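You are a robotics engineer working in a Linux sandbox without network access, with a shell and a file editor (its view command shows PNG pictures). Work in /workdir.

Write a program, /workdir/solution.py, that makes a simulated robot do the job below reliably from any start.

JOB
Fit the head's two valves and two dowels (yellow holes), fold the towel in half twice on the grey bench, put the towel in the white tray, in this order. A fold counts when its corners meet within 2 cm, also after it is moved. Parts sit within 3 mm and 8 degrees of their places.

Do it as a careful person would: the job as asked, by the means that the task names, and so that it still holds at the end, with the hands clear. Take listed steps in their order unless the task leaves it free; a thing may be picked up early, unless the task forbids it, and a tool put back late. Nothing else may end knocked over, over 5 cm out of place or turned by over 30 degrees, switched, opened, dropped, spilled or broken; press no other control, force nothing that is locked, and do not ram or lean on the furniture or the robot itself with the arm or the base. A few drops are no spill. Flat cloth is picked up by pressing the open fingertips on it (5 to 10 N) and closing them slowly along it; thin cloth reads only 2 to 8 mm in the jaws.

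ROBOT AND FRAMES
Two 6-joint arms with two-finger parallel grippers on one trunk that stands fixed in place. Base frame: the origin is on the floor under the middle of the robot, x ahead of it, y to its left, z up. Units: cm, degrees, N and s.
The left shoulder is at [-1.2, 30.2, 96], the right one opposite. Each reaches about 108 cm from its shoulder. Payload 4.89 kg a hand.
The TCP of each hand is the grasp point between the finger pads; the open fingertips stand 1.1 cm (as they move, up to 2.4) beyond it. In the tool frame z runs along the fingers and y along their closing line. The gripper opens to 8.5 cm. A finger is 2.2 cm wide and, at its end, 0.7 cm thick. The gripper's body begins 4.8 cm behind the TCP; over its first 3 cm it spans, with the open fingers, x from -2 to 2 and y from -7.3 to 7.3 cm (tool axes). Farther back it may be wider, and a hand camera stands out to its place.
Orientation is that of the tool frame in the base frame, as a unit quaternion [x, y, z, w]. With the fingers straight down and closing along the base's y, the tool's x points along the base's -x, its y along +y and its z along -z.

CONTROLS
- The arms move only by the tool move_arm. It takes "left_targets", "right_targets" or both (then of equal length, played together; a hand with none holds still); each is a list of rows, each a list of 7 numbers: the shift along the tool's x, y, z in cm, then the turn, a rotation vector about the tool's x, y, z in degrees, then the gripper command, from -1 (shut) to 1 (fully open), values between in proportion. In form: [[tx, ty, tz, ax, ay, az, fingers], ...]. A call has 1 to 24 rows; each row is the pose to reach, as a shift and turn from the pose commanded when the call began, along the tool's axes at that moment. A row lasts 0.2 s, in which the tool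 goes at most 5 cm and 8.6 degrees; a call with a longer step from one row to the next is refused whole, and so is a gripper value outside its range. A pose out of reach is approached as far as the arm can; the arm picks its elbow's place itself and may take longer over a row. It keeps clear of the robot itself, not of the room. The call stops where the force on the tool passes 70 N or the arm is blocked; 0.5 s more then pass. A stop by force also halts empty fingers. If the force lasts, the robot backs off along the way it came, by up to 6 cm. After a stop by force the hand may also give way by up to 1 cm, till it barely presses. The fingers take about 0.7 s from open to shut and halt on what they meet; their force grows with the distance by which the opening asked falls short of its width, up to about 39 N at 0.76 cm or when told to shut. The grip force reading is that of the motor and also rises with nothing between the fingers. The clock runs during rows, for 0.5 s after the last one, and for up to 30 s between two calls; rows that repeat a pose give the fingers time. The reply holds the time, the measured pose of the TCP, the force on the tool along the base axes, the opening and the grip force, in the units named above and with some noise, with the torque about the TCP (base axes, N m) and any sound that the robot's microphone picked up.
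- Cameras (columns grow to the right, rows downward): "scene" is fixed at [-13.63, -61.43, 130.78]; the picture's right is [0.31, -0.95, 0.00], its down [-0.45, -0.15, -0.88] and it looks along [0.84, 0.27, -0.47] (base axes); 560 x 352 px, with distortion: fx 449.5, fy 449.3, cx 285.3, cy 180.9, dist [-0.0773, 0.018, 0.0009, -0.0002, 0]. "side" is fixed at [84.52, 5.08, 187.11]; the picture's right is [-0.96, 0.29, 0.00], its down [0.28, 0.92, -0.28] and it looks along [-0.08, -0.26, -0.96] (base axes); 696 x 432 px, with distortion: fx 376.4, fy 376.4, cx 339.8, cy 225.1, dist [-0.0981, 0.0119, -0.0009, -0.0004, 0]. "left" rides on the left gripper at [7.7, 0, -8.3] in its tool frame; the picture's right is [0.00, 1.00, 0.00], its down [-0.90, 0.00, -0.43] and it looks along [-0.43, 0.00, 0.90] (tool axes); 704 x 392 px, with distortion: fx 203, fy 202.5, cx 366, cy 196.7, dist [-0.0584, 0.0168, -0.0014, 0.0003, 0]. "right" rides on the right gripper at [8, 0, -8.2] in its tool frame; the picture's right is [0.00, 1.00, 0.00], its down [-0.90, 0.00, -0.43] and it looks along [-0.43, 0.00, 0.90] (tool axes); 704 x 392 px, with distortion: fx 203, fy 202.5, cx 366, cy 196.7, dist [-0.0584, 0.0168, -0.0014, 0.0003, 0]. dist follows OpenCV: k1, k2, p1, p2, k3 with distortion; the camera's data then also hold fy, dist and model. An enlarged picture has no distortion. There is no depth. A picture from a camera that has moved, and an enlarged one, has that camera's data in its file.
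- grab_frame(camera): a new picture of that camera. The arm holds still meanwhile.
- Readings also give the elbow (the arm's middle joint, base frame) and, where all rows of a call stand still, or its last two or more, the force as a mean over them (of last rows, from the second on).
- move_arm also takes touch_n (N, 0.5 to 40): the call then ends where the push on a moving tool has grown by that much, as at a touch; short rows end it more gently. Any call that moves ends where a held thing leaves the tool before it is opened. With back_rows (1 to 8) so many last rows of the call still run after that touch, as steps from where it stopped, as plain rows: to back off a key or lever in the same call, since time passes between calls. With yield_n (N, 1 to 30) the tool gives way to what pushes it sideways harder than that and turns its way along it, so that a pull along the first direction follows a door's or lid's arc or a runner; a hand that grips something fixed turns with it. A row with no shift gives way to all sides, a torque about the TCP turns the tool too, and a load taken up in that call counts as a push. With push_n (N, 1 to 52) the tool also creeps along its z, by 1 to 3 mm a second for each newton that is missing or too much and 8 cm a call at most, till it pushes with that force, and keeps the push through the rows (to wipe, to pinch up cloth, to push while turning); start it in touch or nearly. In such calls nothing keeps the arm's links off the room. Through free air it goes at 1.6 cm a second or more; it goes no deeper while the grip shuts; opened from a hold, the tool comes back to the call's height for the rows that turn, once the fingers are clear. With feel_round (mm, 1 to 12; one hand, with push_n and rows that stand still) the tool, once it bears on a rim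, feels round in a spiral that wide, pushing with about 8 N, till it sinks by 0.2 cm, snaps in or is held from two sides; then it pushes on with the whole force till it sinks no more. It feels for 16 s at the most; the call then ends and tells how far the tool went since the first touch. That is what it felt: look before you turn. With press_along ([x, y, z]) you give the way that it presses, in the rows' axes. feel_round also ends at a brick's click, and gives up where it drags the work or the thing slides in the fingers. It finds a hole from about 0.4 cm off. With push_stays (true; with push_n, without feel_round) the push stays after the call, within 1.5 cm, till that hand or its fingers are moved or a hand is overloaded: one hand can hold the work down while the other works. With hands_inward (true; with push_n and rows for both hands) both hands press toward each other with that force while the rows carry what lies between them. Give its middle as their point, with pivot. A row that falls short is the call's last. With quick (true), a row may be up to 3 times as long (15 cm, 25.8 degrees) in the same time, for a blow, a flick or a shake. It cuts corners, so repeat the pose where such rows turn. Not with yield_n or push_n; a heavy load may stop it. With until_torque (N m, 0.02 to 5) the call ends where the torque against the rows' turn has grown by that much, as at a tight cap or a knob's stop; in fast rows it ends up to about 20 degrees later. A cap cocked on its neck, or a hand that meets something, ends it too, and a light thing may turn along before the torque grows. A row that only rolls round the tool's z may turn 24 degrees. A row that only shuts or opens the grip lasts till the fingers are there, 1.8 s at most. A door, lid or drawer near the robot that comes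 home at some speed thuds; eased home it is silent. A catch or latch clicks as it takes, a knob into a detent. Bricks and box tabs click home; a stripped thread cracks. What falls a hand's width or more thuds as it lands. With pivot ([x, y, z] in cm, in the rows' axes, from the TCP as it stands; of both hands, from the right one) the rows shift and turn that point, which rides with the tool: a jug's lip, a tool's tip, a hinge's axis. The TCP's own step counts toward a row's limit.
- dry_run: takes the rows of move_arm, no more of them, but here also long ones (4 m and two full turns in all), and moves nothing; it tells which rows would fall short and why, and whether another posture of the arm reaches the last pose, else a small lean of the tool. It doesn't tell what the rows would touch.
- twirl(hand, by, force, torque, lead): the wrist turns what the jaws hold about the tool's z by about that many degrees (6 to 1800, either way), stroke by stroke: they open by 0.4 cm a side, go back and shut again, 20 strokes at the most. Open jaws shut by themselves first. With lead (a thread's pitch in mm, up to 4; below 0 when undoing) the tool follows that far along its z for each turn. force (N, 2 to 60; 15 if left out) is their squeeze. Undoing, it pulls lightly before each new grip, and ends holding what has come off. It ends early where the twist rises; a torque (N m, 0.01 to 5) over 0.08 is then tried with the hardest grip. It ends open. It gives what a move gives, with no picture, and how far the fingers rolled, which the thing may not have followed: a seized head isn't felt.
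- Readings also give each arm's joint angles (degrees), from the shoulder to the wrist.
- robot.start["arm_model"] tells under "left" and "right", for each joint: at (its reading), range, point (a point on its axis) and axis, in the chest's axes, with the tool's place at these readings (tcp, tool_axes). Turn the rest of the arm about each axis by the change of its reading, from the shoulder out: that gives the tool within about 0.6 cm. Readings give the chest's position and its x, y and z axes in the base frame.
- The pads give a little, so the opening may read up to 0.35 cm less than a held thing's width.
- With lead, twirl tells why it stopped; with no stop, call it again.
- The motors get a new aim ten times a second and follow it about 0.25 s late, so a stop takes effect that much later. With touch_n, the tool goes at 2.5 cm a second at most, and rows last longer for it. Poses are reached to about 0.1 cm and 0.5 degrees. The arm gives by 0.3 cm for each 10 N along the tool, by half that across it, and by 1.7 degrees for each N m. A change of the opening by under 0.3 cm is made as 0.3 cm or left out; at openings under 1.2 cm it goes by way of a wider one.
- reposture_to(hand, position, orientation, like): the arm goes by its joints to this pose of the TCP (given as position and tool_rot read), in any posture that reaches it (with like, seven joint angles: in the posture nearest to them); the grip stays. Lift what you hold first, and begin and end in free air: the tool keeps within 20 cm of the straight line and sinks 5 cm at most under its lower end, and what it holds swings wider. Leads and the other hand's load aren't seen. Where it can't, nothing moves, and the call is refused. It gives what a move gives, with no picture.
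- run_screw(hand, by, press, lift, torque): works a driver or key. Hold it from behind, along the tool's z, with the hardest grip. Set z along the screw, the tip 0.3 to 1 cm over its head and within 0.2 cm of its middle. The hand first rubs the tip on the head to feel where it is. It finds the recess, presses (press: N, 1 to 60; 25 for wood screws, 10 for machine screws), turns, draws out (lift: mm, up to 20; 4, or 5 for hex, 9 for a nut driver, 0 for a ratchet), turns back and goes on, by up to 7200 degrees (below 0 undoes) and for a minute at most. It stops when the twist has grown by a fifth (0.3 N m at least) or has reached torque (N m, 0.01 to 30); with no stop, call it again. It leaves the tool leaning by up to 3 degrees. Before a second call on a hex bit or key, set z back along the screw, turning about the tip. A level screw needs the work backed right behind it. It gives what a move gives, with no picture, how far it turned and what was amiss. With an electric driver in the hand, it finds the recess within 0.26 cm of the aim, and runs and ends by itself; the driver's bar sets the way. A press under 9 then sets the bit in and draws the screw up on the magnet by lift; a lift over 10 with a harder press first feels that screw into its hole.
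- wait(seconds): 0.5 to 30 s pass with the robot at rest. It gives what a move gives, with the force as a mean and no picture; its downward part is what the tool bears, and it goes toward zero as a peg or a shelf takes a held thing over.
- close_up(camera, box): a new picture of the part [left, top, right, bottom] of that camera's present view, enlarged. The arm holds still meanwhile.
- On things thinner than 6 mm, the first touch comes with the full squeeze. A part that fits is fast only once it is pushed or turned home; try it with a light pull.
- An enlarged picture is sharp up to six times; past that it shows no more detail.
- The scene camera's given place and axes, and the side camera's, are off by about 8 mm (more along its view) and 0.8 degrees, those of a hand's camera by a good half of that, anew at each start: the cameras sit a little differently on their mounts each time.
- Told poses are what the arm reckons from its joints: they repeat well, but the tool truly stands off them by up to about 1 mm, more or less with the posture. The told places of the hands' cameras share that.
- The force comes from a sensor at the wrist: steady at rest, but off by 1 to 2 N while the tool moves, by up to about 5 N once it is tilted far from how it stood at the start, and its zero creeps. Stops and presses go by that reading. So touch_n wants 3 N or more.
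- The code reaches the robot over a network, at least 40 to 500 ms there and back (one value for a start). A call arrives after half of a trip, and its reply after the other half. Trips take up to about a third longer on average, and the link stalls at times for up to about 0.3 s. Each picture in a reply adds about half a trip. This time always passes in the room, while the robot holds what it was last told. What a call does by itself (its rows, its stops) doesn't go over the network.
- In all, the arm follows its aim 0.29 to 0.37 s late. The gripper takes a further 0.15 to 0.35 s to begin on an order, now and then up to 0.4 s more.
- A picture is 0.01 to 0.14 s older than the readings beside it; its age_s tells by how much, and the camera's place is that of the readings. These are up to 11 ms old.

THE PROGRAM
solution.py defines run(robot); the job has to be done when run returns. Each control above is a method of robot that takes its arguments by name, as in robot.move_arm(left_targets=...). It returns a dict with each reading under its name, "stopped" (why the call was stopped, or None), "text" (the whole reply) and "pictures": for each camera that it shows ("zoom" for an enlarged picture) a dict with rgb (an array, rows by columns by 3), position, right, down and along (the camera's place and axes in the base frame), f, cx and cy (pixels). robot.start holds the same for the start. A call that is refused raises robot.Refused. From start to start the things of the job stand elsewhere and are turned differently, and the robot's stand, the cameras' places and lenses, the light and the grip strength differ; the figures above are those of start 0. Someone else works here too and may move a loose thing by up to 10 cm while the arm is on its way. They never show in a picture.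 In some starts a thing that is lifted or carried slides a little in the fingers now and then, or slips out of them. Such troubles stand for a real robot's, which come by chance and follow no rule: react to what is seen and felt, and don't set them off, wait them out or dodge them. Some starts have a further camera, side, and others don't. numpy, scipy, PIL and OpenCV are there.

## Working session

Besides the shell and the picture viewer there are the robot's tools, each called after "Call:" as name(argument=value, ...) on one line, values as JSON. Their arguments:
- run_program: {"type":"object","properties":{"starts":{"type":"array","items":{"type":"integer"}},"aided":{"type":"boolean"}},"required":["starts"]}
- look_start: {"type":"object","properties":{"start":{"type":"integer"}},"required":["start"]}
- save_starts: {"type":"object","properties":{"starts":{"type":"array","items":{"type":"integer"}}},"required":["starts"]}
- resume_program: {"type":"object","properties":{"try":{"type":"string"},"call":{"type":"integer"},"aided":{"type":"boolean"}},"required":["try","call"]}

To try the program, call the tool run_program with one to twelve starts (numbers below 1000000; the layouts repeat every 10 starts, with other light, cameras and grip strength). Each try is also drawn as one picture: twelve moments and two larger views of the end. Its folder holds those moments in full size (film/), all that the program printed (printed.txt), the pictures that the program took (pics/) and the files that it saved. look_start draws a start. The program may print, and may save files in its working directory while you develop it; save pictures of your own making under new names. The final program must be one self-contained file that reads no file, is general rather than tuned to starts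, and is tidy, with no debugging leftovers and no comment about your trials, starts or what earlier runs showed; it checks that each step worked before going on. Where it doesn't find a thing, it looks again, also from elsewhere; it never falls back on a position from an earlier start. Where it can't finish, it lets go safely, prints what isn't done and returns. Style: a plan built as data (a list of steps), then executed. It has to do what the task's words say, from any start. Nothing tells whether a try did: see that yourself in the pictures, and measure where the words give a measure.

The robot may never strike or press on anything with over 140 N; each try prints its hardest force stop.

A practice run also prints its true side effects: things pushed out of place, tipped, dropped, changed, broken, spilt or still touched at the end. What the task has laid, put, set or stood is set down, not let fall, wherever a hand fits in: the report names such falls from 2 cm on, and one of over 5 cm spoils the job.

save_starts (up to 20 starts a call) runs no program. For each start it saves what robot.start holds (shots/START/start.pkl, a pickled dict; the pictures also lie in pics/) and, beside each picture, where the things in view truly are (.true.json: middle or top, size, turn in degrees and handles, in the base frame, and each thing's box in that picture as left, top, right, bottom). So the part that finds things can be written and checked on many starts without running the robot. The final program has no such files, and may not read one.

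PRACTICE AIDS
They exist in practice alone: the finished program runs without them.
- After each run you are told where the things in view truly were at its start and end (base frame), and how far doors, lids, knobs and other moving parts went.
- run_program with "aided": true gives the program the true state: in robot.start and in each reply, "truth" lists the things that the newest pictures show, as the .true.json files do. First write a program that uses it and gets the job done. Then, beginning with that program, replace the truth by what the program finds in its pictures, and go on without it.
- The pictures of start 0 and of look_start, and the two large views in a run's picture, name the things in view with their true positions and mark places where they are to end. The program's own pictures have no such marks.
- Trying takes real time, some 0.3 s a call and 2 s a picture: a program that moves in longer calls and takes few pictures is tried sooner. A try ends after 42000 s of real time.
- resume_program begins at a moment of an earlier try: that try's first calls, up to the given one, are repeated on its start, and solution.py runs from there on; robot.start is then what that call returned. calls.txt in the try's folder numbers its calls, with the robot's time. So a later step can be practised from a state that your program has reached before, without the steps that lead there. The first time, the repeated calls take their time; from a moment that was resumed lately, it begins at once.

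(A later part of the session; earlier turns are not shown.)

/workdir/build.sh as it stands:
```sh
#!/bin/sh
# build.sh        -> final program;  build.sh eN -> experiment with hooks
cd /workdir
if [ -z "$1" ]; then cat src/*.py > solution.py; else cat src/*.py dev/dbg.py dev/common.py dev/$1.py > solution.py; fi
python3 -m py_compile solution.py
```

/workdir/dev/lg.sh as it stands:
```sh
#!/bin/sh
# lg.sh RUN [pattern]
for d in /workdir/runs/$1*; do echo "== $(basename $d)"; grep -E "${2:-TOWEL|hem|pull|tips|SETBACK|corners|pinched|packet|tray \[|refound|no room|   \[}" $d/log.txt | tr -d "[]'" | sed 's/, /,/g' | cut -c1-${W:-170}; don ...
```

Call:
resume_program(try="072_start46", call=461, aided=true)

```text
start 46: the program ran to its end; ended at 1218 s after 27 calls; force stops 0; side effects: none; picture: runs/078_start46/film.png
truly, at the start (base frame, cm): scraped cylinder head middle [70.4, -42.0, 78.0], turned -14.0 degrees; big lapped valve middle [76.3, -59.1, 73.8], turned -70.0 degrees; small lapped valve middle [62.7, -59.8, 73.7], turned 86.0 degrees; dowel sleeve middle [68.7, -65.1, 77.6], turned -93.0 degrees; dowel sleeve middle [68.5, -68.5, 77.6], turned -93.0 degrees; towel middle [76.1, -12.8, 74.9], its own corners [[75.7, -16.2, 73.1], [83.9, -20.7, 75.8], [84.2, -5.9, 73.1], [63.2, -5.2, 73.1]], 29% lying open; grey bench top [83.5, -28.8, 73.0], turned -90.0 degrees; white tray top [94.6, -52.8, 73.4], turned -91.0 degrees
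truly, at the end (base frame, cm): scraped cylinder head middle [70.8, -41.5, 78.0], turned -12.0 degrees; big lapped valve middle [71.3, -41.6, 77.8], turned 110.0 degrees; small lapped valve middle [70.5, -44.5, 77.7], turned -53.0 degrees; dowel sleeve middle [72.6, -47.2, 83.2], turned -161.0 degrees; dowel sleeve middle [69.1, -38.8, 83.2], turned 8.0 degrees; towel middle [94.0, -52.7, 73.7], its own corners [[101.5, -42.9, 73.9], [101.4, -42.9, 73.7], [101.4, -42.9, 73.6], [100.2, -42.7, 74.1]], 26% lying open; grey bench top [83.5, -28.8, 73.0], turned -90.0 degrees; white tray top [94.6, -52.8, 73.4], turned -91.0 degrees; white tray middle [94.6, -52.8, 74.4], turned -91.0 degrees; valve block middle [73.4, -67.1, 75.2], turned -93.0 degrees
```

```bash
cd /workdir && W=200 dev/lg.sh 078 "carry|TOWEL|packet|tray|SETB"; cat dev/e36.py; cat dev/sum.sh
```

```text
== 078_start46
2 1157s carry 68.94,-10.38,96.33,0.0,0.0,-90.0 0.29
  TOWEL  68.6,-16.2,77.5,68.0,-15.6,77.5,67.5,-16.3,77.6,69.8,-15.7,77.8 0.05 98.3 SPREAD 2.39
5 1165s carry 52.3,-3.0,95.85,-10.0,0.0,90.0 0.33
  TOWEL  50.6,2.6,77.2,52.0,1.4,76.9,52.9,1.0,76.8,49.4,2.1,77.7 0.06 97.9 SPREAD 3.78
10 1188s carry 95.18,-36.81,81.0,0.17,10.0,-1.0 0.33
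  TOWEL  99.5,-22.1,73.5,99.4,-22.1,73.3,99.4,-22.2,73.1,98.3,-22.2,73.8 0.2 83.0 SPREAD 1.3
12 1188s tray 0.42,0.59,0.27,0.56
14 1197s carry 94.78,-59.85,75.2,-0.09,-5.0,-1.0 0.33
  TOWEL  101.5,-42.8,73.9,101.4,-42.9,73.7,101.4,-42.9,73.6,100.2,-42.7,74.1 0.23 77.5 SPREAD 1.32
17 1203s carry 94.74,-61.85,81.4,-0.17,-10.0,-1.0 1.61
  TOWEL  101.5,-42.9,73.9,101.4,-42.9,73.7,101.4,-42.9,73.6,100.2,-42.7,74.1 0.26 75.0 SPREAD 1.33
  TOWEL  101.5,-42.9,73.9,101.4,-42.9,73.7,101.4,-42.9,73.6,100.2,-42.7,74.1 0.26 75.0 SPREAD 1.33
25 1217s packet 86.35,-63.24,100.46,-63.41,101.21,-42.88,86.72,-42.59 -0.59,-0.05,-0.21,0.05 -0.31 0.16 0.0
PLAN=PLAN[:8]+few(PLAN[8:],8,3,2,2)
#!/bin/sh
# sum.sh RUN pattern
for d in /workdir/runs/$1*; do echo "== $(basename $d)"; grep -E "$2" $d/log.txt | grep -v '^ *\[' | cut -c1-${3:-130}; done
```

```bash
cd /workdir; echo "PLAN=PLAN[:8]+few(PLAN[8:],12,4,3,2)" > dev/e36.py; ./build.sh e36
```

```text
(no output)
```

Call:
run_program(starts=[26,60,61,62,63,64,65,66,67,68,69], aided=true)

```text
start 26: the program ran to its end; ended at 1032 s after 497 calls; force stops 0; side effects: none; picture: runs/079_start26/film.png
truly, at the start (base frame, cm): scraped cylinder head middle [70.4, -42.0, 78.0], turned -14.0 degrees; big lapped valve middle [76.3, -59.1, 73.8], turned -70.0 degrees; small lapped valve middle [62.7, -59.8, 73.7], turned 86.0 degrees; dowel sleeve middle [68.7, -65.1, 77.6], turned -93.0 degrees; dowel sleeve middle [68.5, -68.5, 77.6], turned -93.0 degrees; towel middle [76.1, -12.8, 74.9], its own corners [[75.7, -16.2, 73.1], [83.9, -20.7, 75.8], [84.2, -5.9, 73.1], [63.2, -5.2, 73.1]], 29% lying open; grey bench top [83.5, -28.8, 73.0], turned -90.0 degrees; white tray top [94.6, -52.8, 73.4], turned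 -91.0 degrees
truly, at the end (base frame, cm): scraped cylinder head middle [70.3, -42.0, 78.0], turned -14.0 degrees; big lapped valve middle [70.8, -42.2, 77.8], turned 103.0 degrees; small lapped valve middle [69.9, -45.1, 77.7], turned -28.0 degrees; dowel sleeve middle [71.9, -47.7, 83.2], turned -160.0 degrees; dowel sleeve middle [68.6, -39.3, 83.2], turned 7.0 degrees; towel middle [94.0, -52.5, 73.8], its own corners [[101.4, -42.8, 73.9], [101.3, -42.8, 73.7], [101.3, -42.8, 73.6], [100.3, -42.5, 74.1]], 26% lying open; grey bench top [83.5, -28.8, 73.0], turned -90.0 degrees; white tray top [94.6, -52.8, 73.4], turned -91.0 degrees; valve block middle [73.4, -67.1, 75.2], turned -93.0 degrees
spread the towel: the towel's near edge does not lie flat

start 60: the program ran to its end; ended at 1691 s after 688 calls; force stops 0; side effects: none; picture: runs/079_start60/film.png
truly, at the start (base frame, cm): scraped cylinder head middle [69.5, -38.2, 78.0], turned -144.0 degrees; big lapped valve middle [66.7, -69.8, 73.8], turned 112.0 degrees; small lapped valve middle [75.7, -69.7, 73.7], turned 166.0 degrees; dowel sleeve middle [63.4, -57.9, 77.6], turned -94.0 degrees; dowel sleeve middle [63.1, -61.3, 77.6], turned -94.0 degrees; towel middle [84.3, -5.0, 74.8], its own corners [[82.3, -8.0, 73.1], [85.6, -15.5, 75.6], [96.4, -8.4, 73.1], [78.0, 8.6, 73.1]], 30% lying open; grey bench top [83.5, -28.8, 73.0], turned -90.0 degrees; white tray top [96.5, -58.4, 73.4], turned -89.0 degrees; valve block middle [68.0, -59.9, 75.2], turned -94.0 degrees
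truly, at the end (base frame, cm): scraped cylinder head middle [69.5, -37.9, 78.0], turned -146.0 degrees; big lapped valve middle [69.0, -38.2, 77.8], turned 12.0 degrees; small lapped valve middle [67.5, -35.5, 77.7], turned -135.0 degrees; dowel sleeve middle [64.1, -35.2, 83.2], turned -9.0 degrees; dowel sleeve middle [72.6, -38.5, 83.2], turned -64.0 degrees; towel middle [96.0, -58.1, 73.8], its own corners [[103.6, -48.2, 73.7], [103.4, -48.3, 73.9], [102.9, -48.3, 74.0], [103.1, -48.3, 73.5]], 26% lying open; grey bench top [83.5, -28.8, 73.0], turned -90.0 degrees; white tray top [96.5, -58.4, 73.4], turned -89.0 degrees; valve block middle [68.0, -59.9, 75.2], turned -94.0 degrees
spread the towel: the right hand has lost the towel
spread the towel: the towel's near edge does not lie flat
spread the towel: the towel's near edge does not lie flat
spread the towel: the towel's near edge does not lie flat
fold the towel in half: the towel's lower edge does not lie where it should
fold the towel in half: the towel has to be laid out anew

start 61: the program ran to its end; ended at 1805 s after 764 calls; force stops 0; side effects: none; picture: runs/079_start61/film.png
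truly, at the start (base frame, cm): scraped cylinder head middle [69.0, -43.2, 78.0], turned 30.0 degrees; big lapped valve middle [77.9, -66.5, 73.8], turned 117.0 degrees; small lapped valve middle [64.7, -70.2, 73.7], turned 1.0 degrees; dowel sleeve middle [63.5, -61.9, 77.6], turned -124.0 degrees; dowel sleeve middle [61.6, -64.7, 77.6], turned -124.0 degrees; towel middle [80.6, -11.6, 74.8], its own corners [[75.5, -13.7, 73.1], [86.4, -21.8, 76.5], [88.4, -14.0, 73.1], [75.3, 2.6, 73.1]], 31% lying open; grey bench top [83.4, -28.8, 73.0], turned -90.0 degrees; white tray top [96.6, -51.7, 73.4], turned -88.0 degrees; valve block middle [66.5, -66.1, 75.2], turned -124.0 degrees
truly, at the end (base frame, cm): scraped cylinder head middle [69.4, -42.6, 78.0], turned 30.0 degrees; big lapped valve middle [70.0, -42.3, 77.8], turned -31.0 degrees; small lapped valve middle [71.3, -45.0, 77.7], turned -102.0 degrees; dowel sleeve middle [66.4, -41.7, 83.2], turned -94.0 degrees; towel middle [96.6, -51.3, 73.8], its own corners [[104.8, -42.1, 74.1], [104.1, -41.7, 74.0], [103.3, -41.2, 74.3], [103.6, -41.6, 73.5]], 27% lying open; grey bench top [83.4, -28.8, 73.0], turned -90.0 degrees; white tray top [96.6, -51.7, 73.4], turned -88.0 degrees; valve block middle [66.5, -66.1, 75.2], turned -124.0 degrees
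fold the towel in half again: the towel's corners do not meet
fold the towel in half again: the towel has to be laid out anew
fold the towel in half: the towel has to be laid out anew
spread the towel: the towel does not lie open
spread the towel: the towel does not lie open
spread the towel: the towel does not lie open
spread the towel: the towel does not lie open
spread the towel: the towel's near edge does not lie flat
spread the towel: the towel's near edge does not lie flat

start 62: the program ran to its end; ended at 972 s after 455 calls; force stops 0; side effects: none; picture: runs/079_start62/film.png
truly, at the start (base frame, cm): scraped cylinder head middle [67.6, -44.4, 78.0], turned 116.0 degrees; big lapped valve middle [80.9, -67.0, 73.8], turned -42.0 degrees; small lapped valve middle [57.9, -70.1, 73.4], turned 103.0 degrees; dowel sleeve middle [69.0, -61.5, 77.6], turned -89.0 degrees; dowel sleeve middle [69.1, -64.9, 77.6], turned -89.0 degrees; towel middle [80.0, -12.6, 75.0], its own corners [[78.7, -17.0, 73.1], [86.2, -21.5, 74.8], [89.7, -5.8, 73.1], [68.3, 0.0, 73.1]], 33% lying open; grey bench top [83.4, -28.8, 73.0], turned -90.0 degrees; white tray top [95.7, -53.8, 73.4], turned -90.0 degrees
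truly, at the end (base frame, cm): scraped cylinder head middle [67.9, -44.2, 78.0], turned 116.0 degrees; big lapped valve middle [67.7, -43.7, 77.7], turned -75.0 degrees; small lapped valve middle [70.5, -42.5, 77.7], turned 116.0 degrees; dowel sleeve middle [71.3, -39.3, 83.2], turned -135.0 degrees; dowel sleeve middle [66.9, -47.2, 83.2], turned 170.0 degrees; towel middle [94.9, -53.2, 73.7], its own corners [[101.8, -43.3, 74.1], [101.5, -43.1, 73.5], [102.4, -43.5, 74.0], [102.0, -43.5, 74.1]], 27% lying open; grey bench top [83.4, -28.8, 73.0], turned -90.0 degrees; white tray top [95.7, -53.8, 73.4], turned -90.0 degrees; valve block middle [73.8, -63.1, 75.2], turned -89.0 degrees

start 63: the program ran to its end; ended at 1036 s after 545 calls; force stops 0; side effects: none; picture: runs/079_start63/film.png
truly, at the start (base frame, cm): scraped cylinder head middle [72.7, -37.9, 78.0], turned -70.0 degrees; big lapped valve middle [72.6, -72.2, 73.8], turned -55.0 degrees; small lapped valve middle [71.4, -58.5, 73.7], turned 133.0 degrees; dowel sleeve middle [61.5, -53.4, 77.6], turned -90.0 degrees; dowel sleeve middle [61.5, -56.8, 77.6], turned -90.0 degrees; towel middle [77.8, -14.3, 74.7], its own corners [[75.9, -19.8, 73.1], [87.4, -20.1, 76.1], [87.9, -2.1, 73.5], [63.0, -10.3, 73.1]], 34% lying open; grey bench top [83.4, -28.8, 73.0], turned -90.0 degrees; white tray top [95.7, -53.8, 73.4], turned -90.0 degrees; valve block middle [66.3, -55.1, 75.2], turned -90.0 degrees
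truly, at the end (base frame, cm): 
press the second valve home: the big valve is not in its bore
set the second valve into its guide: no part is where one seemed to be
set the second valve into its guide: no part is where one seemed to be
set the second valve into its guide: no part is where one seemed to be
set the second valve into its guide: no part is where one seemed to be
set the second valve into its guide: no part is where one seemed to be
set the second valve into its guide: no part is where one seemed to be
set the second valve into its guide: no part is where one seemed to be
set the second valve into its guide: no part is where one seemed to be
not done: set the second valve into its guide
not done: press the second valve home
not done: set the first dowel into its hole
not done: press the first dowel home
not done: set the second dowel into its hole
not done: press the second dowel home
not done: spread the towel
not done: fold the towel in half
not done: fold the towel in half again
not done: put the towel in the tray

start 64: the program ran to its end; ended at 971 s after 449 calls; force stops 0; side effects: none; picture: runs/079_start64/film.png
truly, at the start (base frame, cm): scraped cylinder head middle [68.7, -32.7, 78.0], turned 25.0 degrees; big lapped valve middle [78.5, -69.7, 73.8], turned 129.0 degrees; small lapped valve middle [70.9, -66.8, 73.7], turned -114.0 degrees; dowel sleeve middle [66.5, -54.1, 77.6], turned -72.0 degrees; dowel sleeve middle [67.5, -57.3, 77.6], turned -72.0 degrees; towel middle [80.1, -4.1, 75.0], its own corners [[80.7, -8.8, 73.1], [91.7, -9.0, 76.1], [86.3, 2.3, 73.1], [65.4, 0.1, 73.1]], 32% lying open; grey bench top [83.4, -28.8, 73.0], turned -90.0 degrees; white tray top [96.7, -55.9, 73.4],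 turned -91.0 degrees; valve block middle [71.6, -54.3, 75.2], turned -72.0 degrees
truly, at the end (base frame, cm): scraped cylinder head middle [68.7, -26.1, 78.0], turned 28.0 degrees; big lapped valve middle [69.2, -25.9, 77.7], turned -148.0 degrees; small lapped valve middle [74.1, -65.7, 76.9], turned 175.0 degrees; dowel sleeve middle [66.5, -54.1, 77.6], turned -72.0 degrees; dowel sleeve middle [67.5, -57.3, 77.6], turned -72.0 degrees; towel middle [80.1, -4.1, 75.0], its own corners [[80.7, -8.8, 73.1], [91.7, -9.0, 76.1], [86.3, 2.3, 73.1], [65.4, 0.1, 73.1]], 32% lying open; grey bench top [83.4, -28.8, 73.0], turned -90.0 degrees; white tray top [96.7, -55.9, 73.4], turned -91.0 degrees; valve block middle [71.6, -54.3, 75.2], turned -72.0 degrees
set the first valve into its guide: the right hand did not arrive (stopped in row 5 (right hand): the held thing left the tool; the commanded pose is now the measured one)
set the second valve into its guide: no part is where one seemed to be
set the second valve into its guide: no part is where one seemed to be
set the second valve into its guide: no part is where one seemed to be
set the second valve into its guide: no part is where one seemed to be
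set the second valve into its guide: no part is where one seemed to be
set the second valve into its guide: no part is where one seemed to be
set the second valve into its guide: no part is where one seemed to be
set the second valve into its guide: no part is where one seemed to be
set the second valve into its guide: no part is where one seemed to be
not done: set the second valve into its guide
not done: press the second valve home
not done: set the first dowel into its hole
not done: press the first dowel home
not done: set the second dowel into its hole
not done: press the second dowel home
not done: spread the towel
not done: fold the towel in half
not done: fold the towel in half again
not done: put the towel in the tray

start 65: the program ran to its end; ended at 1820 s after 771 calls; force stops 0; side effects: none; picture: runs/079_start65/film.png
truly, at the start (base frame, cm): scraped cylinder head middle [75.7, -48.3, 78.0], turned -90.0 degrees; big lapped valve middle [60.9, -47.3, 73.8], turned -162.0 degrees; small lapped valve middle [92.4, -68.5, 73.7], turned -175.0 degrees; dowel sleeve middle [64.6, -63.1, 77.6], turned -101.0 degrees; dowel sleeve middle [63.9, -66.5, 77.6], turned -101.0 degrees; towel middle [83.0, -3.6, 74.7], its own corners [[80.9, -6.7, 73.1], [88.9, -13.1, 75.4], [98.5, -2.0, 73.2], [74.7, 9.6, 73.1]], 31% lying open; grey bench top [83.5, -28.8, 73.0], turned -90.0 degrees; white tray top [95.9, -47.5, 73.4], turned -90.0 degrees; valve block middle [69.0, -65.7, 75.2], turned -101.0 degrees
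truly, at the end (base frame, cm): scraped cylinder head middle [75.4, -48.0, 78.0], turned -90.0 degrees; big lapped valve middle [75.4, -48.6, 77.8], turned 66.0 degrees; small lapped valve middle [72.4, -48.4, 77.7], turned -26.0 degrees; dowel sleeve middle [77.7, -45.8, 83.2], turned -165.0 degrees; towel middle [82.5, -12.1, 73.5], its own corners [[60.6, -1.1, 73.8], [67.4, -27.2, 75.2], [95.1, -20.3, 73.2], [93.6, 1.7, 73.2]], 80% lying open; grey bench top [83.5, -28.8, 73.0], turned -90.0 degrees; white tray top [95.9, -47.5, 73.4], turned -90.0 degrees; valve block middle [69.0, -65.7, 75.2], turned -101.0 degrees
set the second valve into its guide: the big valve is not in the fingers
put the towel in the tray: the towel's corners do not meet
put the towel in the tray: the towel has to be laid out anew
fold the towel in half again: the towel has to be laid out anew
fold the towel in half: the towel has to be laid out anew
spread the towel: the towel does not lie open
spread the towel: the towel does not lie open
spread the towel: the right hand has lost the towel
spread the towel: the towel does not lie open
spread the towel: the towel does not lie open
spread the towel: the towel does not lie open
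spread the towel: the towel does not lie open
spread the towel: the towel does not lie open
spread the towel: the towel does not lie open
spread the towel: the towel does not lie open
spread the towel: the towel's near edge does not lie flat
not done: spread the towel
not done: fold the towel in half
not done: fold the towel in half again
not done: put the towel in the tray

start 66: the program ran to its end; ended at 1222 s after 586 calls; force stops 0; side effects: none; picture: runs/079_start66/film.png
truly, at the start (base frame, cm): scraped cylinder head middle [70.4, -42.0, 78.0], turned -14.0 degrees; big lapped valve middle [76.3, -59.1, 73.8], turned -70.0 degrees; small lapped valve middle [62.7, -59.8, 73.7], turned 86.0 degrees; dowel sleeve middle [68.7, -65.1, 77.6], turned -93.0 degrees; dowel sleeve middle [68.5, -68.5, 77.6], turned -93.0 degrees; towel middle [76.1, -12.8, 74.9], its own corners [[75.7, -16.2, 73.1], [83.9, -20.7, 75.8], [84.2, -5.9, 73.1], [63.2, -5.2, 73.1]], 29% lying open; grey bench top [83.5, -28.8, 73.0], turned -90.0 degrees; white tray top [94.6, -52.8, 73.4], turned -91.0 degrees
truly, at the end (base frame, cm): scraped cylinder head middle [70.3, -42.4, 78.0], turned -14.0 degrees; big lapped valve middle [70.8, -42.6, 77.8], turned 144.0 degrees; small lapped valve middle [69.9, -45.5, 77.7], turned -38.0 degrees; dowel sleeve middle [68.6, -39.6, 83.2], turned -93.0 degrees; dowel sleeve middle [71.9, -48.2, 83.2], turned -162.0 degrees; towel middle [94.2, -52.4, 73.8], its own corners [[101.9, -42.7, 74.0], [102.1, -43.0, 73.9], [101.8, -43.1, 73.7], [100.8, -42.5, 74.2]], 26% lying open; grey bench top [83.5, -28.8, 73.0], turned -90.0 degrees; white tray top [94.6, -52.8, 73.4], turned -91.0 degrees; valve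 block middle [73.4, -67.1, 75.2], turned -93.0 degrees
spread the towel: the towel's near edge does not lie flat
spread the towel: the towel's near edge does not lie flat
spread the towel: the towel's near edge does not lie flat

start 67: the program ran to its end; ended at 1455 s after 621 calls; force stops 0; side effects: none; picture: runs/079_start67/film.png
truly, at the start (base frame, cm): scraped cylinder head middle [69.0, -36.9, 78.0], turned 57.0 degrees; big lapped valve middle [82.4, -61.4, 73.8], turned 4.0 degrees; small lapped valve middle [69.1, -55.0, 73.7], turned -34.0 degrees; dowel sleeve middle [64.0, -64.8, 77.6], turned -79.0 degrees; dowel sleeve middle [64.6, -68.1, 77.6], turned -79.0 degrees; towel middle [85.4, -5.6, 74.7], its own corners [[84.4, -10.0, 73.1], [90.6, -15.5, 75.3], [91.8, -2.9, 73.4], [73.1, 5.1, 73.1]], 33% lying open; grey bench top [83.4, -28.8, 73.0], turned -90.0 degrees; white tray top [97.1, -55.2, 73.4], turned -90.0 degrees; valve block middle [69.0, -65.6, 75.2], turned -79.0 degrees
truly, at the end (base frame, cm): scraped cylinder head middle [72.5, -41.5, 78.0], turned 53.0 degrees; big lapped valve middle [72.9, -41.1, 77.8], turned -45.0 degrees; small lapped valve middle [75.2, -43.0, 77.7], turned -11.0 degrees; dowel sleeve middle [69.3, -41.9, 83.2], turned 117.0 degrees; towel middle [96.6, -55.4, 73.8], its own corners [[103.8, -45.3, 74.0], [104.3, -45.9, 73.6], [103.9, -45.9, 73.5], [102.8, -45.1, 74.0]], 26% lying open; grey bench top [83.4, -28.8, 73.0], turned -90.0 degrees; white tray top [97.1, -55.2, 73.4], turned -90.0 degrees; valve block middle [69.0, -65.6, 75.2], turned -79.0 degrees
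set the second valve into its guide: the big valve did not find its bore
spread the towel: the left hand has lost the towel
spread the towel: the towel's near edge does not lie flat
spread the towel: the towel's near edge does not lie flat

start 68: the program ran to its end; ended at 966 s after 415 calls; force stops 0; side effects: none; picture: runs/079_start68/film.png
truly, at the start (base frame, cm): scraped cylinder head middle [71.2, -43.4, 78.0], turned -162.0 degrees; big lapped valve middle [63.7, -71.4, 73.8], turned 120.0 degrees; small lapped valve middle [57.3, -61.9, 73.3], turned 70.0 degrees; dowel sleeve middle [71.7, -60.0, 77.6], turned -95.0 degrees; dowel sleeve middle [71.4, -63.4, 77.6], turned -95.0 degrees; towel middle [72.9, -8.4, 74.8], its own corners [[71.3, -12.4, 73.1], [81.4, -16.8, 75.7], [85.6, -1.4, 73.1], [61.6, 1.9, 73.1]], 33% lying open; grey bench top [83.4, -28.8, 73.0], turned -90.0 degrees; white tray top [96.8, -51.6, 73.4], turned -92.0 degrees
truly, at the end (base frame, cm): scraped cylinder head middle [70.7, -43.7, 78.0], turned -167.0 degrees; big lapped valve middle [70.1, -43.8, 77.7], turned -29.0 degrees; small lapped valve middle [69.6, -40.8, 77.7], turned 98.0 degrees; dowel sleeve middle [73.4, -45.4, 83.2], turned -86.0 degrees; dowel sleeve middle [66.6, -39.3, 83.2], turned -91.0 degrees; towel middle [96.2, -51.4, 73.8], its own corners [[103.3, -41.5, 73.9], [103.4, -41.8, 73.5], [104.2, -41.9, 73.7], [103.6, -41.8, 73.9]], 26% lying open; grey bench top [83.4, -28.8, 73.0], turned -90.0 degrees; white tray top [96.8, -51.6, 73.4], turned -92.0 degrees; valve block middle [76.3, -62.2, 75.2], turned -95.0 degrees

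start 69: the program ran to its end; ended at 1026 s after 419 calls; force stops 0; side effects: none; picture: runs/079_start69/film.png
truly, at the start (base frame, cm): scraped cylinder head middle [68.0, -43.0, 78.0], turned 64.0 degrees; big lapped valve middle [67.8, -70.5, 73.8], turned -82.0 degrees; small lapped valve middle [78.0, -64.7, 73.7], turned 173.0 degrees; dowel sleeve middle [64.4, -61.2, 77.6], turned -82.0 degrees; dowel sleeve middle [64.8, -64.6, 77.6], turned -82.0 degrees; towel middle [79.3, -6.9, 74.7], its own corners [[78.3, -9.4, 73.1], [84.6, -16.0, 75.9], [92.5, -3.9, 73.1], [70.6, 5.3, 73.1]], 31% lying open; grey bench top [83.4, -28.8, 73.0], turned -90.0 degrees; white tray top [96.1, -48.6, 73.4], turned -89.0 degrees; valve block middle [69.3, -62.3, 75.2], turned -82.0 degrees
truly, at the end (base frame, cm): scraped cylinder head middle [68.1, -42.9, 78.0], turned 63.0 degrees; big lapped valve middle [68.4, -42.4, 77.8], turned -57.0 degrees; small lapped valve middle [71.0, -44.0, 77.7], turned 40.0 degrees; dowel sleeve middle [65.0, -43.9, 83.2], turned 168.0 degrees; dowel sleeve middle [74.0, -42.6, 83.2], turned 97.0 degrees; towel middle [95.2, -48.1, 73.7], its own corners [[102.0, -38.1, 74.0], [102.0, -38.0, 73.5], [102.7, -38.3, 73.7], [102.6, -38.4, 74.0]], 25% lying open; grey bench top [83.4, -28.8, 73.0], turned -90.0 degrees; white tray top [96.1, -48.6, 73.4], turned -89.0 degrees; valve block middle [69.3, -62.3, 75.2], turned -82.0 degrees
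```

```bash
cd /workdir; cat src/60_fitting.py
```

```text
# ---------------------------------------------------------------- fitting valves and dowels

Hold = namedtuple("Hold", "slant swing depth side")
STEM_SLANT = 55
HOVER = 3.5
FOR_MOVING_ONLY = 10.0
HEAD_SHIFT = 4.0


def width_at(part, hold):
    return 2 * (part.kind.top_radius if hold.depth < part.kind.shank else part.kind.radius)


def jaw_for(part, hold):
    return width_at(part, hold) + 0.75


def stands(part):
    return part.axis[2] < -0.9


def hold_pose(part, hold):
    """The pose in which the fingers close on a part, and how far they reach past its axis.

    They meet it at a depth under its top and at a slant to its axis, swung about that axis,
    with the camera on the side of its top (1) or of its tip (-1).
    """
    inward = heading(0) if stands(part) else unit(part.axis * part.axis[2] - UP)
    inward = turn(hold.swing * part.axis) @ inward
    cos, sin, _ = heading(hold.slant)
    along, outward = cos * part.axis + sin * inward, hold.side * (cos * inward - sin * part.axis)
    axes = np.c_[outward, cross(along, outward), along]
    place = part.at(hold.depth)
    floor = part.tip[2] if stands(part) else part.top[2] - part.kind.top_radius
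    lowest = place[2] - np.abs(axes[2, :2]) @ [1.1, jaw_for(part, hold) / 2 + 0.68]
    bite = min(0.3, (floor + 0.06 - lowest) / along[2])
    return pose_from(place + bite * along, axes), bite


def holds_for(part):
    """Ways to hold a part, each with its cost."""
    if stands(part):
        return [(0.04 * slant + 0.3 * (side < 0), Hold(slant, swing, 0.35 - 0.012 * slant, side))
                for slant in (0, 8, 16, 24, 32) for swing in range(0, 360, 15) for side in (1, -1)]
    if part.kind == DOWEL:
        return [(0.05 * abs(swing), Hold(50, swing, 0.0, 1)) for swing in (0, 10, -10)]
    holds = [(0.03 * abs(swing), Hold(STEM_SLANT, swing, part.kind.shank + 1.4, 1)) for swing in (0, 8, -8, 16, -16)]
    for slant, swing, side in itertools.product(range(52, 125, 6), range(-40, 41, 4), (1, -1)):
        cost = FOR_MOVING_ONLY + 0.02 * abs(swing) + 0.01 * abs(slant - 82) + 0.5 * (side < 0)
        holds += [(cost + 0.2 * farther, Hold(slant, swing, 4.1 - 0.02 * slant + farther, side)) for farther in (0, 1, 2, 3.5)]
        holds += [(cost + 1.0, Hold(slant, swing, at_rim, side)) for at_rim in (-0.4, 0.5)]
    return holds


def best_hold(rig, part):
    """The cheapest hold for which the hand has room, with its cost."""
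    arm, things, best = rig.arms[RIGHT], rig.surroundings(RIGHT, ["bench"]), (np.inf, None)
    for cost, hold in sorted(holds_for(part)):
        if cost + 0.3 > best[0]:
            break
        (pose, bite), jaw = hold_pose(part, hold), jaw_for(part, hold)
        if bite < (0.25 if hold.depth < part.kind.shank else 0.15 - 0.6 * abs(heading(hold.slant)[0])):
            continue
        pose = arm.unwound(pose)
        room = min(arm.clearance(shifted(pose, rise * UP), jaw, things) for rise in (0.0, HOVER))
        if room > 0.05 and arm.clearance(pose, jaw, [ROOM["bench"]]) > -0.1:
            best = min(best, (cost + 0.5 / min(room, 1.5) + 0.002 * abs(pose[5]), hold), key=lambda pair: pair[0])
    return best


def bringing(pose, held, goal, spin):
    """The pose at which the held part lies like the goal, with the hand turned by spin about the vertical."""
    axis = turn(spin * UP) @ held.axis
    change = turn(angle_between(axis, goal.axis) * unit(cross(axis, goal.axis))) @ turn(spin * UP)
    return pose_from(goal.tip + change @ (pose[:3] - held.tip), change @ axes_of(pose))


def measured(views, part, kinds):
    """The part as close views show it, and how well they show it."""
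    for blur, slides in ((0.1, (0.0, -0.5, 0.5)), (0.035, (0.0,))):
        edges = Edges(views, part.middle, blur)
        if stands(part):
            part, score = edges.fit_standing(part, 2 * blur)
            continue
        starts = [Part(kind, at_height(part.at(slide), part.top[2] + kind.top_radius - part.kind.top_radius), part.axis)
                  for kind in kinds for slide in slides]
        part, score = max((edges.fit_lying(start, 2 * blur) for start in starts),
                          key=lambda fit: fit[1] + 0.2 * fit[0].kind.top_radius)
    return part, score


def single_out(scene, guesses, kinds):
    """The first of the guessed parts that close views confirm, and those views."""
    for guess in guesses:
        views = []
        for wish in ((0.25, 0.0, -1.0), 0.6 * guess.axis - UP):
            views.append(scene.rig.inspect(RIGHT, guess.spheres()[::2, :3], 24, wish, views))
        part, score = measured(views, guess, kinds)
        note("close", part, score)
        scene.avoid_all_but(guess)
        if score > 0.36:
            scene.follow_head()
            return part, views
    raise Setback("no part is where one seemed to be")


def check_held(scene):
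    """Makes sure that the part is still in the fingers, and sees whether it has slid in them."""
    rig, part = scene.rig, scene.held()
    if rig.opening(RIGHT) < 2 * part.kind.radius - 0.25:
        raise Setback(f"the {part.kind.name} is not in the fingers")
    pose = rig.pose(RIGHT)
    axes, view = axes_of(pose), rig.zoom(RIGHT, part.at(1.0), 2.2)

    def slid(values):
        change = turn(10 * values[3] * axes[:, 1])
        return Part(part.kind, pose[:3] + change @ (part.top - pose[:3]) + axes @ values[:3], change @ part.axis)

    values = np.zeros(4)
    for blur in (0.08, 0.03):
        edges = Edges([view], part.top, blur, (0.0, 1.0, 0.4))
        values, score = climb(lambda v: edges.score(slid(v)) - 0.1 * length(v), values, np.full(4, 2 * blur))
    _, unmoved = climb(lambda v: edges.score(slid([*v, 0.0])) - 3.0 * length(v) ** 2, np.zeros(3), np.full(3, 0.04))
    note("in hand", part, score, unmoved, values, edges.agreement(slid(values)))
    if score > unmoved + 0.12:
        scene.note_held(slid(values * [1, 0, 1, 1]))
        note("SLID", scene.held())


def pick(scene, part, views, kinds):
    """Takes a part up. Tells whether it can be fitted as it is held."""
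    rig = scene.rig
    cost, hold = best_hold(rig, part)
    note("hold", None, cost, hold)
    if hold is None:
        raise Setback(f"the hand has no room at the {part.kind.name}")
    rig.travel(RIGHT, shifted(hold_pose(part, hold)[0], HOVER * UP), opening=jaw_for(part, hold))
    view = rig.zoom(RIGHT, part.at(1.5), 1.5 + 0.3 * part.kind.length)
    seen, _ = measured([view, *views], part, kinds)
    shown = Edges([view], seen.middle, 0.07).agreement(seen)[:2].max()
    note("last", seen, shown)
    if shown < 0.25:
        raise Setback(f"the {part.kind.name} has moved")
    if seen.kind != part.kind:
        return pick(scene, seen, [view, *views], [seen.kind])
    part, (pose, _) = seen, hold_pose(seen, hold)
    rig.move(RIGHT, shifted(pose, 2.5 * UP), pose, step=0.4, touch_n=4)
    if length(rig.pose(RIGHT)[:3] - pose[:3]) > 0.3:
        raise Setback(f"something is in the way at the {part.kind.name}")
    note("down", None, rig.pose(RIGHT) - pose, rig.force(RIGHT))
    if abs(rig.grip(RIGHT, 0.0) - width_at(part, hold)) > 0.3:
        note("missed", None, rig.opening(RIGHT))
        rig.grip(RIGHT, jaw_for(part, hold))
        raise Setback(f"the fingers missed the {part.kind.name}")
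    pose = rig.pose(RIGHT)
    between_pads = np.eye(3) - np.outer(*[axes_of(pose)[:, 1]] * 2)
    scene.note_held(Part(part.kind, pose[:3] + between_pads @ (part.top - pose[:3]), between_pads @ part.axis))
    rig.shift(RIGHT, HOVER * UP, step=0.4)
    check_held(scene)
    return hold.slant == STEM_SLANT


def let_go(scene, gap, away):
    rig = scene.rig
    rig.grip(RIGHT, rig.opening(RIGHT) + gap)
    scene.note_held(None)
    clear = shifted(rig.pose(RIGHT), away)
    if rig.move(RIGHT, clear, step=0.4):
        rig.move(RIGHT, clear, step=0.4)


def free_place(scene):
    """Where and how the held part can be laid so that the hand can take it as it has to for fitting."""
    rig, arm, held = scene.rig, scene.rig.arms[RIGHT], scene.held()
    things = rig.surroundings(RIGHT, ["bench"])
    places = at_height(Chart(BENCH_LOW + 9, BENCH_HIGH - 9, 1 / 3).places.reshape(-1, 2), BENCH + 1)
    rooms = np.min([thing.distance(places) for thing in things], axis=0)
    safety = 5 * np.minimum(rooms, 10.0) + 2 * np.minimum(places[:, 0] - BENCH_LOW[0], 20.0)
    order = np.argsort(np.linalg.norm(places - held.middle, axis=1) - safety)
    spins = sorted(range(-180, 180, 30), key=abs)
    for needed, k, spin in itertools.product((1.8, 0.7), order[rooms[order] > 5.0], spins):
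        yaw = bearing(held.axis - 0.3 * rig.tool(RIGHT)[1][:, 2]) + spin
        goal, *rolled = [Part.lying(held.kind, places[k] - held.kind.length / 2 * heading(yaw + roll), yaw + roll)
                         for roll in (0, -12, 12)]
        poses = [bringing(rig.pose(RIGHT), held, goal, spin)]
        poses += [hold_pose(part, Hold(STEM_SLANT, 0, part.kind.shank + 1.4, 1))[0] for part in rolled]
        if all(arm.clearance(arm.unwound(shifted(pose, rise * UP)), rig.opening(RIGHT) + 0.8, things) > needed
               for pose in poses for rise in (0.0, HOVER + 1)):
            return goal, poses[0]
    raise Setback(f"there is no free place for the {held.kind.name}")


def lay_aside(scene):
    rig = scene.rig
    goal, pose = free_place(scene)
    rig.travel(RIGHT, shifted(pose, HOVER * UP))
    check_held(scene)
    rig.move(RIGHT, bringing(rig.pose(RIGHT), scene.held(), goal, 0.0), step=0.3, touch_n=4)
    note("laid", goal, rig.pose(RIGHT) - pose)
    let_go(scene, 0.8, HOVER * UP)
    return goal


def upright_over(scene, bore, spin=0.0):
    """The pose at which the held part stands with its tip at the mouth of a bore."""
    held = scene.held()
    goal = Part(held.kind, scene.head.mouth(bore) + held.kind.length * UP, -UP)
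    return scene.rig.arms[RIGHT].unwound(bringing(scene.rig.pose(RIGHT), held, goal, spin))


def lookout_for(scene, bore, rise):
    """A pose with the held part upright near its bore and the yellow holes in view."""
    rig = scene.rig
    outward = unit(at_height(scene.head.mouth(bore) - scene.head.middle, 0.0))
    rings = np.vstack([circle(hole, RING_RADIUS + 0.3, 12) for hole in scene.head.holes])
    wished, choices = 1.0 if scene.held().kind in VALVES else -0.5, []
    for spin in range(-180, 180, 10):
        pose = upright_over(scene, bore, spin)
        if min(rig.clearance(RIGHT, pose + [0, 0, -2, 0, 0, turned], 1.5, ["head", "pipe", *scene.fitted])
               for turned in (-6, 6)) < 1.5:
            continue
        camera_side = unit(at_height(axes_of(pose)[:, 0], 0.0))
        for aside in (0.0, -4.5, 4.5):
            lookout = shifted(pose, rise + 1.5 * UP - 4.5 * camera_side + aside * cross(UP, camera_side))
            cost = abs(camera_side @ outward - wished) + 0.003 * abs(pose[5]) - 0.03 * lookout[0]
            choices.append((cost - 3.0 * rig.share_seen(RIGHT, lookout, rings), lookout))
    return rig.first_free(RIGHT, choices, 1.5, 1.0)


def approach(scene, bore, rise):
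    """Brings the held part upright near its bore, anew if the head is no longer where it was."""
    rig = scene.rig
    for _ in range(3):
        lookout = lookout_for(scene, bore, rise)
        rig.travel(RIGHT, lookout)
        scene.follow_head()
        note("lookout", None, lookout, length(rig.pose(RIGHT)[:3] - lookout[:3]))
        check_held(scene)
        if length(rig.pose(RIGHT)[:3] - lookout[:3]) < 1.0:
            return
    raise Setback("the head's yellow holes do not show past the hand")


def find_bore(rig, pose, depth, push):
    """Feels for a bore's mouth with the held part's tip, round the pose at which it should be there."""
    down = [float(v) for v in -rig.tool(RIGHT)[1][2]]
    for attempt, width in enumerate((3, 3, 3, 4, 6)):
        aim = shifted(pose, 0.1 * bool(attempt) * heading(120 * attempt))
        rig.move(RIGHT, shifted(aim, 0.3 * UP), step=0.3)
        rig.move(RIGHT, shifted(aim, -1.5 * depth * UP), step=0.12, touch_n=4)
        note("touch", None, rig.pose(RIGHT) - pose, rig.force(RIGHT))
        for manner in ({"yield_n": 2}, {"feel_round": width}, {"yield_n": 2}):
            if rig.pose(RIGHT)[2] > pose[2] - depth:
                rig.stand(RIGHT, 8, press_along=down, push_n=push, **manner)
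                note("felt", None, rig.pose(RIGHT) - pose, rig.force(RIGHT))
        if rig.pose(RIGHT)[2] < pose[2] - depth:
            return True
        rig.shift(RIGHT, (pose[2] + 0.3 - rig.pose(RIGHT)[2]) * UP, step=0.3)
    return False


def insert(scene, bore):
    """Sets the held part into its bore and lets go of it."""
    rig, kind = scene.rig, scene.held().kind
    rise = (DECK + 2.0 - scene.head.mouth(bore)[2]) * UP
    approach(scene, bore, rise)
    pose = upright_over(scene, bore)
    if rig.move(RIGHT, shifted(pose, rise), step=1.5) or rig.move(RIGHT, shifted(pose, 0.6 * UP), step=0.5, touch_n=4):
        raise Setback(f"the {kind.name} did not get to its bore")
    if not find_bore(rig, pose, *((0.9, 7) if kind in VALVES else (0.3, 16))):
        rig.move(RIGHT, shifted(pose, rise), step=0.5)
        raise Setback(f"the {kind.name} did not find its bore")
    let_go(scene, 0.4, -5.0 * axes_of(pose)[:, 2])
    rig.shift(RIGHT, 3.0 * UP)
    scene.fitted[bore] = kind
    scene.note_head(scene.head)


def draw_head_aside(scene):
    """Draws the head a little away from the block and the loose parts, with the shut fingertips in its chamber."""
    rig, head = scene.rig, scene.head
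    rim = np.vstack([at_height(points, BENCH + 1) for box in head.boxes().values() for points, _ in box.edges(None)])

    def room(way):
        moved = rim + HEAD_SHIFT * way
        spare = min(moved[:, 0].min() - BENCH_LOW[0] + 1, rig.obstacles["tray"].distance(moved).min() + 1)
        return 3 * min(spare, 1.0) + length(head.middle + HEAD_SHIFT * way - rig.obstacles["block"].middle) + 3 * way[1]

    way = max((heading(angle) for angle in range(0, 360, 15)), key=room)
    rig.travel(RIGHT, make_pose(head.middle + 4.0 * UP, yaw=wrap(2 * bearing(way)) / 2), opening=0.0)
    if not rig.shift(RIGHT, -4.7 * UP, step=0.4, touch_n=5):
        rig.shift(RIGHT, (HEAD_SHIFT + 1.4) * way, step=0.4, touch_n=25)
    note("drawn", None, way, rig.pose(RIGHT), rig.force(RIGHT))
    rig.move(RIGHT, *(shifted(rig.pose(RIGHT), rise * UP - 0.7 * way) for rise in (0.0, 6.0)), step=0.7)


def set_valve(scene):
    kinds = [kind for kind in VALVES if kind not in scene.fitted.values()]
    if scene.held():
        guesses = [lay_aside(scene)]
    else:
        if scene.misses in (2, 4):
            scene.follow_head()
            draw_head_aside(scene)
        scene.survey()
        scene.misses += 1
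        lying = scene.lying(kinds[-1])
        scene.loose += lying[:len(kinds)]
        guesses = itertools.chain(lying, scene.strayed(kinds[-1]))
    for _ in range(3):
        fittable = pick(scene, *single_out(scene, guesses, kinds), kinds)
        scene.misses = 0
        if fittable:
            return insert(scene, "big guide" if scene.held().kind == BIG_VALVE else "small guide")
        guesses = [lay_aside(scene)]
    raise Setback("the valve cannot be held as it has to be")


def set_dowel(scene):
    if not scene.held():
        scene.survey()
        guesses = scene.loose or itertools.chain(scene.lying(DOWEL), scene.strayed(DOWEL))
        pick(scene, *single_out(scene, guesses, [DOWEL]), [DOWEL])
    insert(scene, next(bore for bore in ("first hole", "second hole") if bore not in scene.fitted))


def shows_seated(scene, bore):
    """Whether a close view shows the rim of the part in this bore where it belongs."""
    scene.rig.inspect(RIGHT, circle(scene.head.middle, 4.5, 4), 22, -UP)
    view = scene.follow_head()
    part = scene.seated(scene.fitted[bore], bore)
    note("seat", part, Edges([view], part.top, 0.04).agreement(part))
    return Edges([view], part.top, 0.04).agreement(part)[1] > 0.3


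def straighten(scene, bore):
    """Sets a dowel that leans in its hole upright, by shutting the fingers on it from two sides in turn."""
    rig = scene.rig
    for yaw in (-45, 45):
        above = make_pose(scene.head.mouth(bore) + 4.5 * UP, yaw=yaw)
        rig.travel(RIGHT, above, opening=2.8)
        if not rig.move(RIGHT, shifted(above, -4.1 * UP), step=0.4, touch_n=4):
            rig.grip(RIGHT, 0.0, rows=3)
            note("straighten", None, rig.opening(RIGHT), rig.pose(RIGHT) - above, rig.force(RIGHT))
            rig.stand(RIGHT, 6, push_n=12)
            note("straighten", None, rig.opening(RIGHT), rig.pose(RIGHT) - above, rig.force(RIGHT))
            rig.grip(RIGHT, 2.8)
        rig.move(RIGHT, above, step=1.0)


def press_home(scene):
    """Presses on the part last set in with the shut fingertips, and checks that it is down at its place."""
    rig, (bore, kind) = scene.rig, list(scene.fitted.items())[-1]
    forces = (8,) if kind in VALVES else (15, 30, 51)
    if kind == DOWEL and not shows_seated(scene, bore):
        straighten(scene, bore)
    if not shows_seated(scene, bore):
        forces = (5,) + forces
    top = scene.seated(kind, bore).top
    if kind in VALVES:
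        top = top + 0.2 * unit(at_height(scene.head.middle - top, 0.0))
    above = make_pose(at_height(top, DECK + 4.5), yaw=wrap(2 * bearing(scene.head.middle - top) + 180) / 2)
    rig.travel(RIGHT, above, opening=0.0)
    rig.move(RIGHT, np.r_[top - 0.5 * UP, above[3:]], step=0.25, touch_n=4)
    for force in (*forces, 3):
        if -0.3 < rig.pose(RIGHT)[2] - top[2] < 0.75:
            rig.stand(RIGHT, 9, push_n=force, yield_n=2)
        note("pressed", None, rig.pose(RIGHT)[2] - top[2], rig.force(RIGHT))
    proud = rig.pose(RIGHT)[2] - top[2]
    rig.move(RIGHT, above, step=1.0)
    if abs(proud) > 0.2 or not shows_seated(scene, bore):
        before = scene.head.middle
        if shows_seated(scene, bore) and 0 < proud < 0.75 or length(scene.head.middle - before) > 0.3:
            raise Setback(f"the {kind.name} is not yet home")
        del scene.fitted[bore], rig.obstacles[bore]
        raise Undone(f"the {kind.name} is not in its bore")


def back_off(scene):
    """Gets the right hand clear of the work after a setback."""
    rig, held = scene.rig, scene.held()
    rig.stand(RIGHT, 3)
    if held and rig.opening(RIGHT) < 2 * held.kind.radius - 0.25:
        scene.note_held(None)
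    for _ in range(4):
        if rig.clearance(RIGHT, rig.pose(RIGHT), rig.opening(RIGHT), ["side wall"]) < 1.5:
            rig.shift(RIGHT, 2.5 * UP, step=0.5)
```

```bash
cd /workdir && W=230 dev/lg.sh 079_start63 "." | head -70
```

```text
== 079_start63
1 2s STEP set the first valve into its guide
15 21s calibrated 12 68.87,-42.55,74.01,-35.07,0.5,0.5,0.51,-0.22,-0.15,0.34 0.09,0.23
28 38s guess small valve < small -0.05,-0.07,0.02 tilt 83 83 > 0.61
28 38s guess small valve < big l -0.25,-0.12,-0.08 tilt 82 83 > 0.43
28 38s guess small valve < big l 32.09,3.95,-0.08 tilt 82 83 > 0.29
28 38s guess small valve < big l 5.45,-2.18,-0.08 tilt 82 83 > 0.22
33 52s close small valve < small -0.04,-0.05,0.02 tilt 83 83 > 0.59
38 59s hold 12.13 76,0,-0.4,1
41 69s last small valve < small -0.02,-0.05,0.02 tilt 83 83 > 0.75
42 73s down 0.01,0.0,0.05,0.24,0.13,0.06 -0.2,0.4,0.5
45 77s in hand small valve < small -0.0,-0.05,0.02 tilt 83 83 > 0.47 0.44 0.04,0.01,-0.14,0.13 0.53,0.61,0.0
48 86s in hand small valve < small -0.03,0.03,0.0 tilt 83 83 > 0.54 0.54 0.02,-0.0,-0.01,0.04 0.53,0.68,0.0
49 90s laid small valve < small -0.02,-0.02,0.02 tilt 83 83 > 0.0,0.01,0.0,-0.13,0.22,0.19
55 99s close small valve < small -0.01,-0.05,0.02 tilt 83 83 > 0.74
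60 104s hold 0.42 55,0,2.75,1
63 113s last small valve < small -0.03,-0.04,0.02 tilt 83 83 > 0.71
64 116s down 0.01,-0.0,-0.02,-0.16,-0.22,-0.32 -1.0,-0.8,1.6
67 120s in hand small valve < small -0.02,-0.04,-0.04 tilt 83 83 > 0.5 0.5 -0.01,0.0,-0.0,0.0 0.0,0.62,0.0
69 125s lookout 76.1,-38.89,91.41,-34.42,-43.24,51.48 0.17
70 125s in hand small valve < small 0.03,-0.07,0.0 tilt 0 0 > 0.5 0.5 0.02,-0.04,-0.0,0.0 0.0,0.63,0.0
74 133s touch 0.04,-0.01,0.01,-0.02,-0.36,-0.15 0.8,0.9,1.0
75 135s felt 0.06,0.01,0.01,-0.06,-0.55,-0.09 0.1,0.6,6.3
   76 stopped in row 8 (right hand): it sank and bears again,or is held from two sides; the commanded pose is now t {the right tool went since the first touch: -0.12,-0.03,-1.86}
76 140s felt -0.04,0.03,-1.9,0.74,0.36,-0.26 1.1,0.6,0.5
79 146s STEP press the first valve home
82 149s seat small valve < small -0.05,-0.09,-0.07 tilt 0 0 > 0.02,0.62,0.28
86 163s pressed -0.02 -1.5,0.4,7.4
87 166s pressed -0.01 -0.6,0.0,3.0
91 169s seat small valve < small -0.06,-0.07,-0.07 tilt 0 0 > 0.11,0.64,0.2
91 169s STEP set the second valve into its guide
104 186s guess big valve < big l -0.23,-0.2,0.02 tilt 82 82 > 0.43
104 186s guess big valve < big l 26.72,4.38,0.02 tilt 82 82 > 0.35
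104 186s guess big valve < small 37.95,51.35,-3.98 tilt 0 82 > 0.2
104 186s guess big valve < big l 5.77,-2.05,0.02 tilt 82 82 > 0.2
109 199s close big valve < big l -0.05,-0.05,0.02 tilt 82 82 > 0.68
114 205s hold 11.4 82,-36,2.46,1
117 216s last big valve < big l -0.05,-0.05,0.02 tilt 82 82 > 0.52
118 219s down -0.03,-0.11,-0.06,-0.08,-0.15,-0.19 -0.1,-0.5,1.4
121 223s in hand big valve < big l -0.03,0.02,0.02 tilt 82 82 > 0.48 0.5 -0.03,-0.01,-0.04,0.12 0.0,0.61,0.0
123 228s in hand big valve < big l 0.01,-0.04,-0.03 tilt 82 82 > 0.51 0.51 -0.01,-0.01,-0.01,0.0 0.0,0.63,0.0
124 231s laid big valve < big l -0.02,-0.07,0.02 tilt 82 82 > 0.03,0.03,0.02,0.02,-0.05,-0.11
130 242s close big valve < big l -0.04,-0.07,0.02 tilt 82 82 > 0.71
135 247s hold 0.55 55,0,2.9,1
138 256s last big valve < big l -0.01,-0.07,0.02 tilt 82 82 > 0.5
139 259s down -0.02,-0.01,-0.01,0.05,0.08,0.05 -0.3,-0.7,1.5
142 263s in hand big valve < big l -0.02,-0.12,-0.01 tilt 82 82 > 0.42 0.42 0.02,0.02,0.0,-0.0 0.0,0.52,0.0
144 268s lookout 71.97,-44.33,91.27,46.03,30.18,-146.75 0.17
145 268s in hand big valve < big l 0.04,-0.08,-0.06 tilt 0 0 > 0.51 0.5 0.05,-0.05,0.01,-0.04 0.0,0.64,0.0
149 276s touch -0.05,-0.01,-0.05,-0.1,0.03,-0.23 -2.1,-2.2,3.5
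150 279s felt -0.07,-0.01,-0.05,0.03,0.1,-0.19 -2.0,-1.8,5.4
   151 stopped in row 8 (right hand): it sank and bears again,or is held from two sides; the commanded pose is now t {the right tool went since the first touch: 0.08,-0.03,-1.82}
151 284s felt -0.02,-0.03,-1.88,-0.02,0.07,0.06 -2.3,-2.1,3.1
154 290s STEP press the second valve home
161 299s seat big valve < small 2.9,0.67,0.08 tilt 0 0 > 0.31,0.74,0.57
   163 stopped in row 8 (right hand): the held thing left the tool; the commanded pose is now the measured one {}
163 304s pressed 3.94 -0.1,0.4,0.6
163 304s pressed 3.94 -0.1,0.4,0.6
167 307s seat big valve < small 2.89,0.7,0.08 tilt 0 0 > 0.07,0.7,0.46
167 307s SETBACK Undone(the big valve is not in its bore) 
168 309s STEP set the second valve into its guide
181 326s guess big valve < dowel 34.85,-11.1,-3.78 tilt 0 82 > 0.35
181 326s guess big valve < dowel 42.69,-11.31,-3.78 tilt 0 82 > 0.32
181 326s guess big valve < dowel 10.1,-17.31,-3.78 tilt 0 82 > 0.17
181 326s guess big valve < dowel 32.93,-17.12,-3.78 tilt 0 82 > 0.17
186 340s close big valve < dowel 35.36,-8.15,-3.78 tilt 0 82 > 0.09
190 344s close big valve < dowel 43.91,-11.41,-3.78 tilt 0 82 > 0.32
194 357s close big valve < big l 32.04,-6.96,-2.68 tilt 180 82 > 0.22
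198 364s close big valve < small 35.78,-24.74,-3.48 tilt 0 82 > 0.33
202 375s close big valve < big l -2.31,-1.15,6.95 tilt 180 82 > 0.25
```

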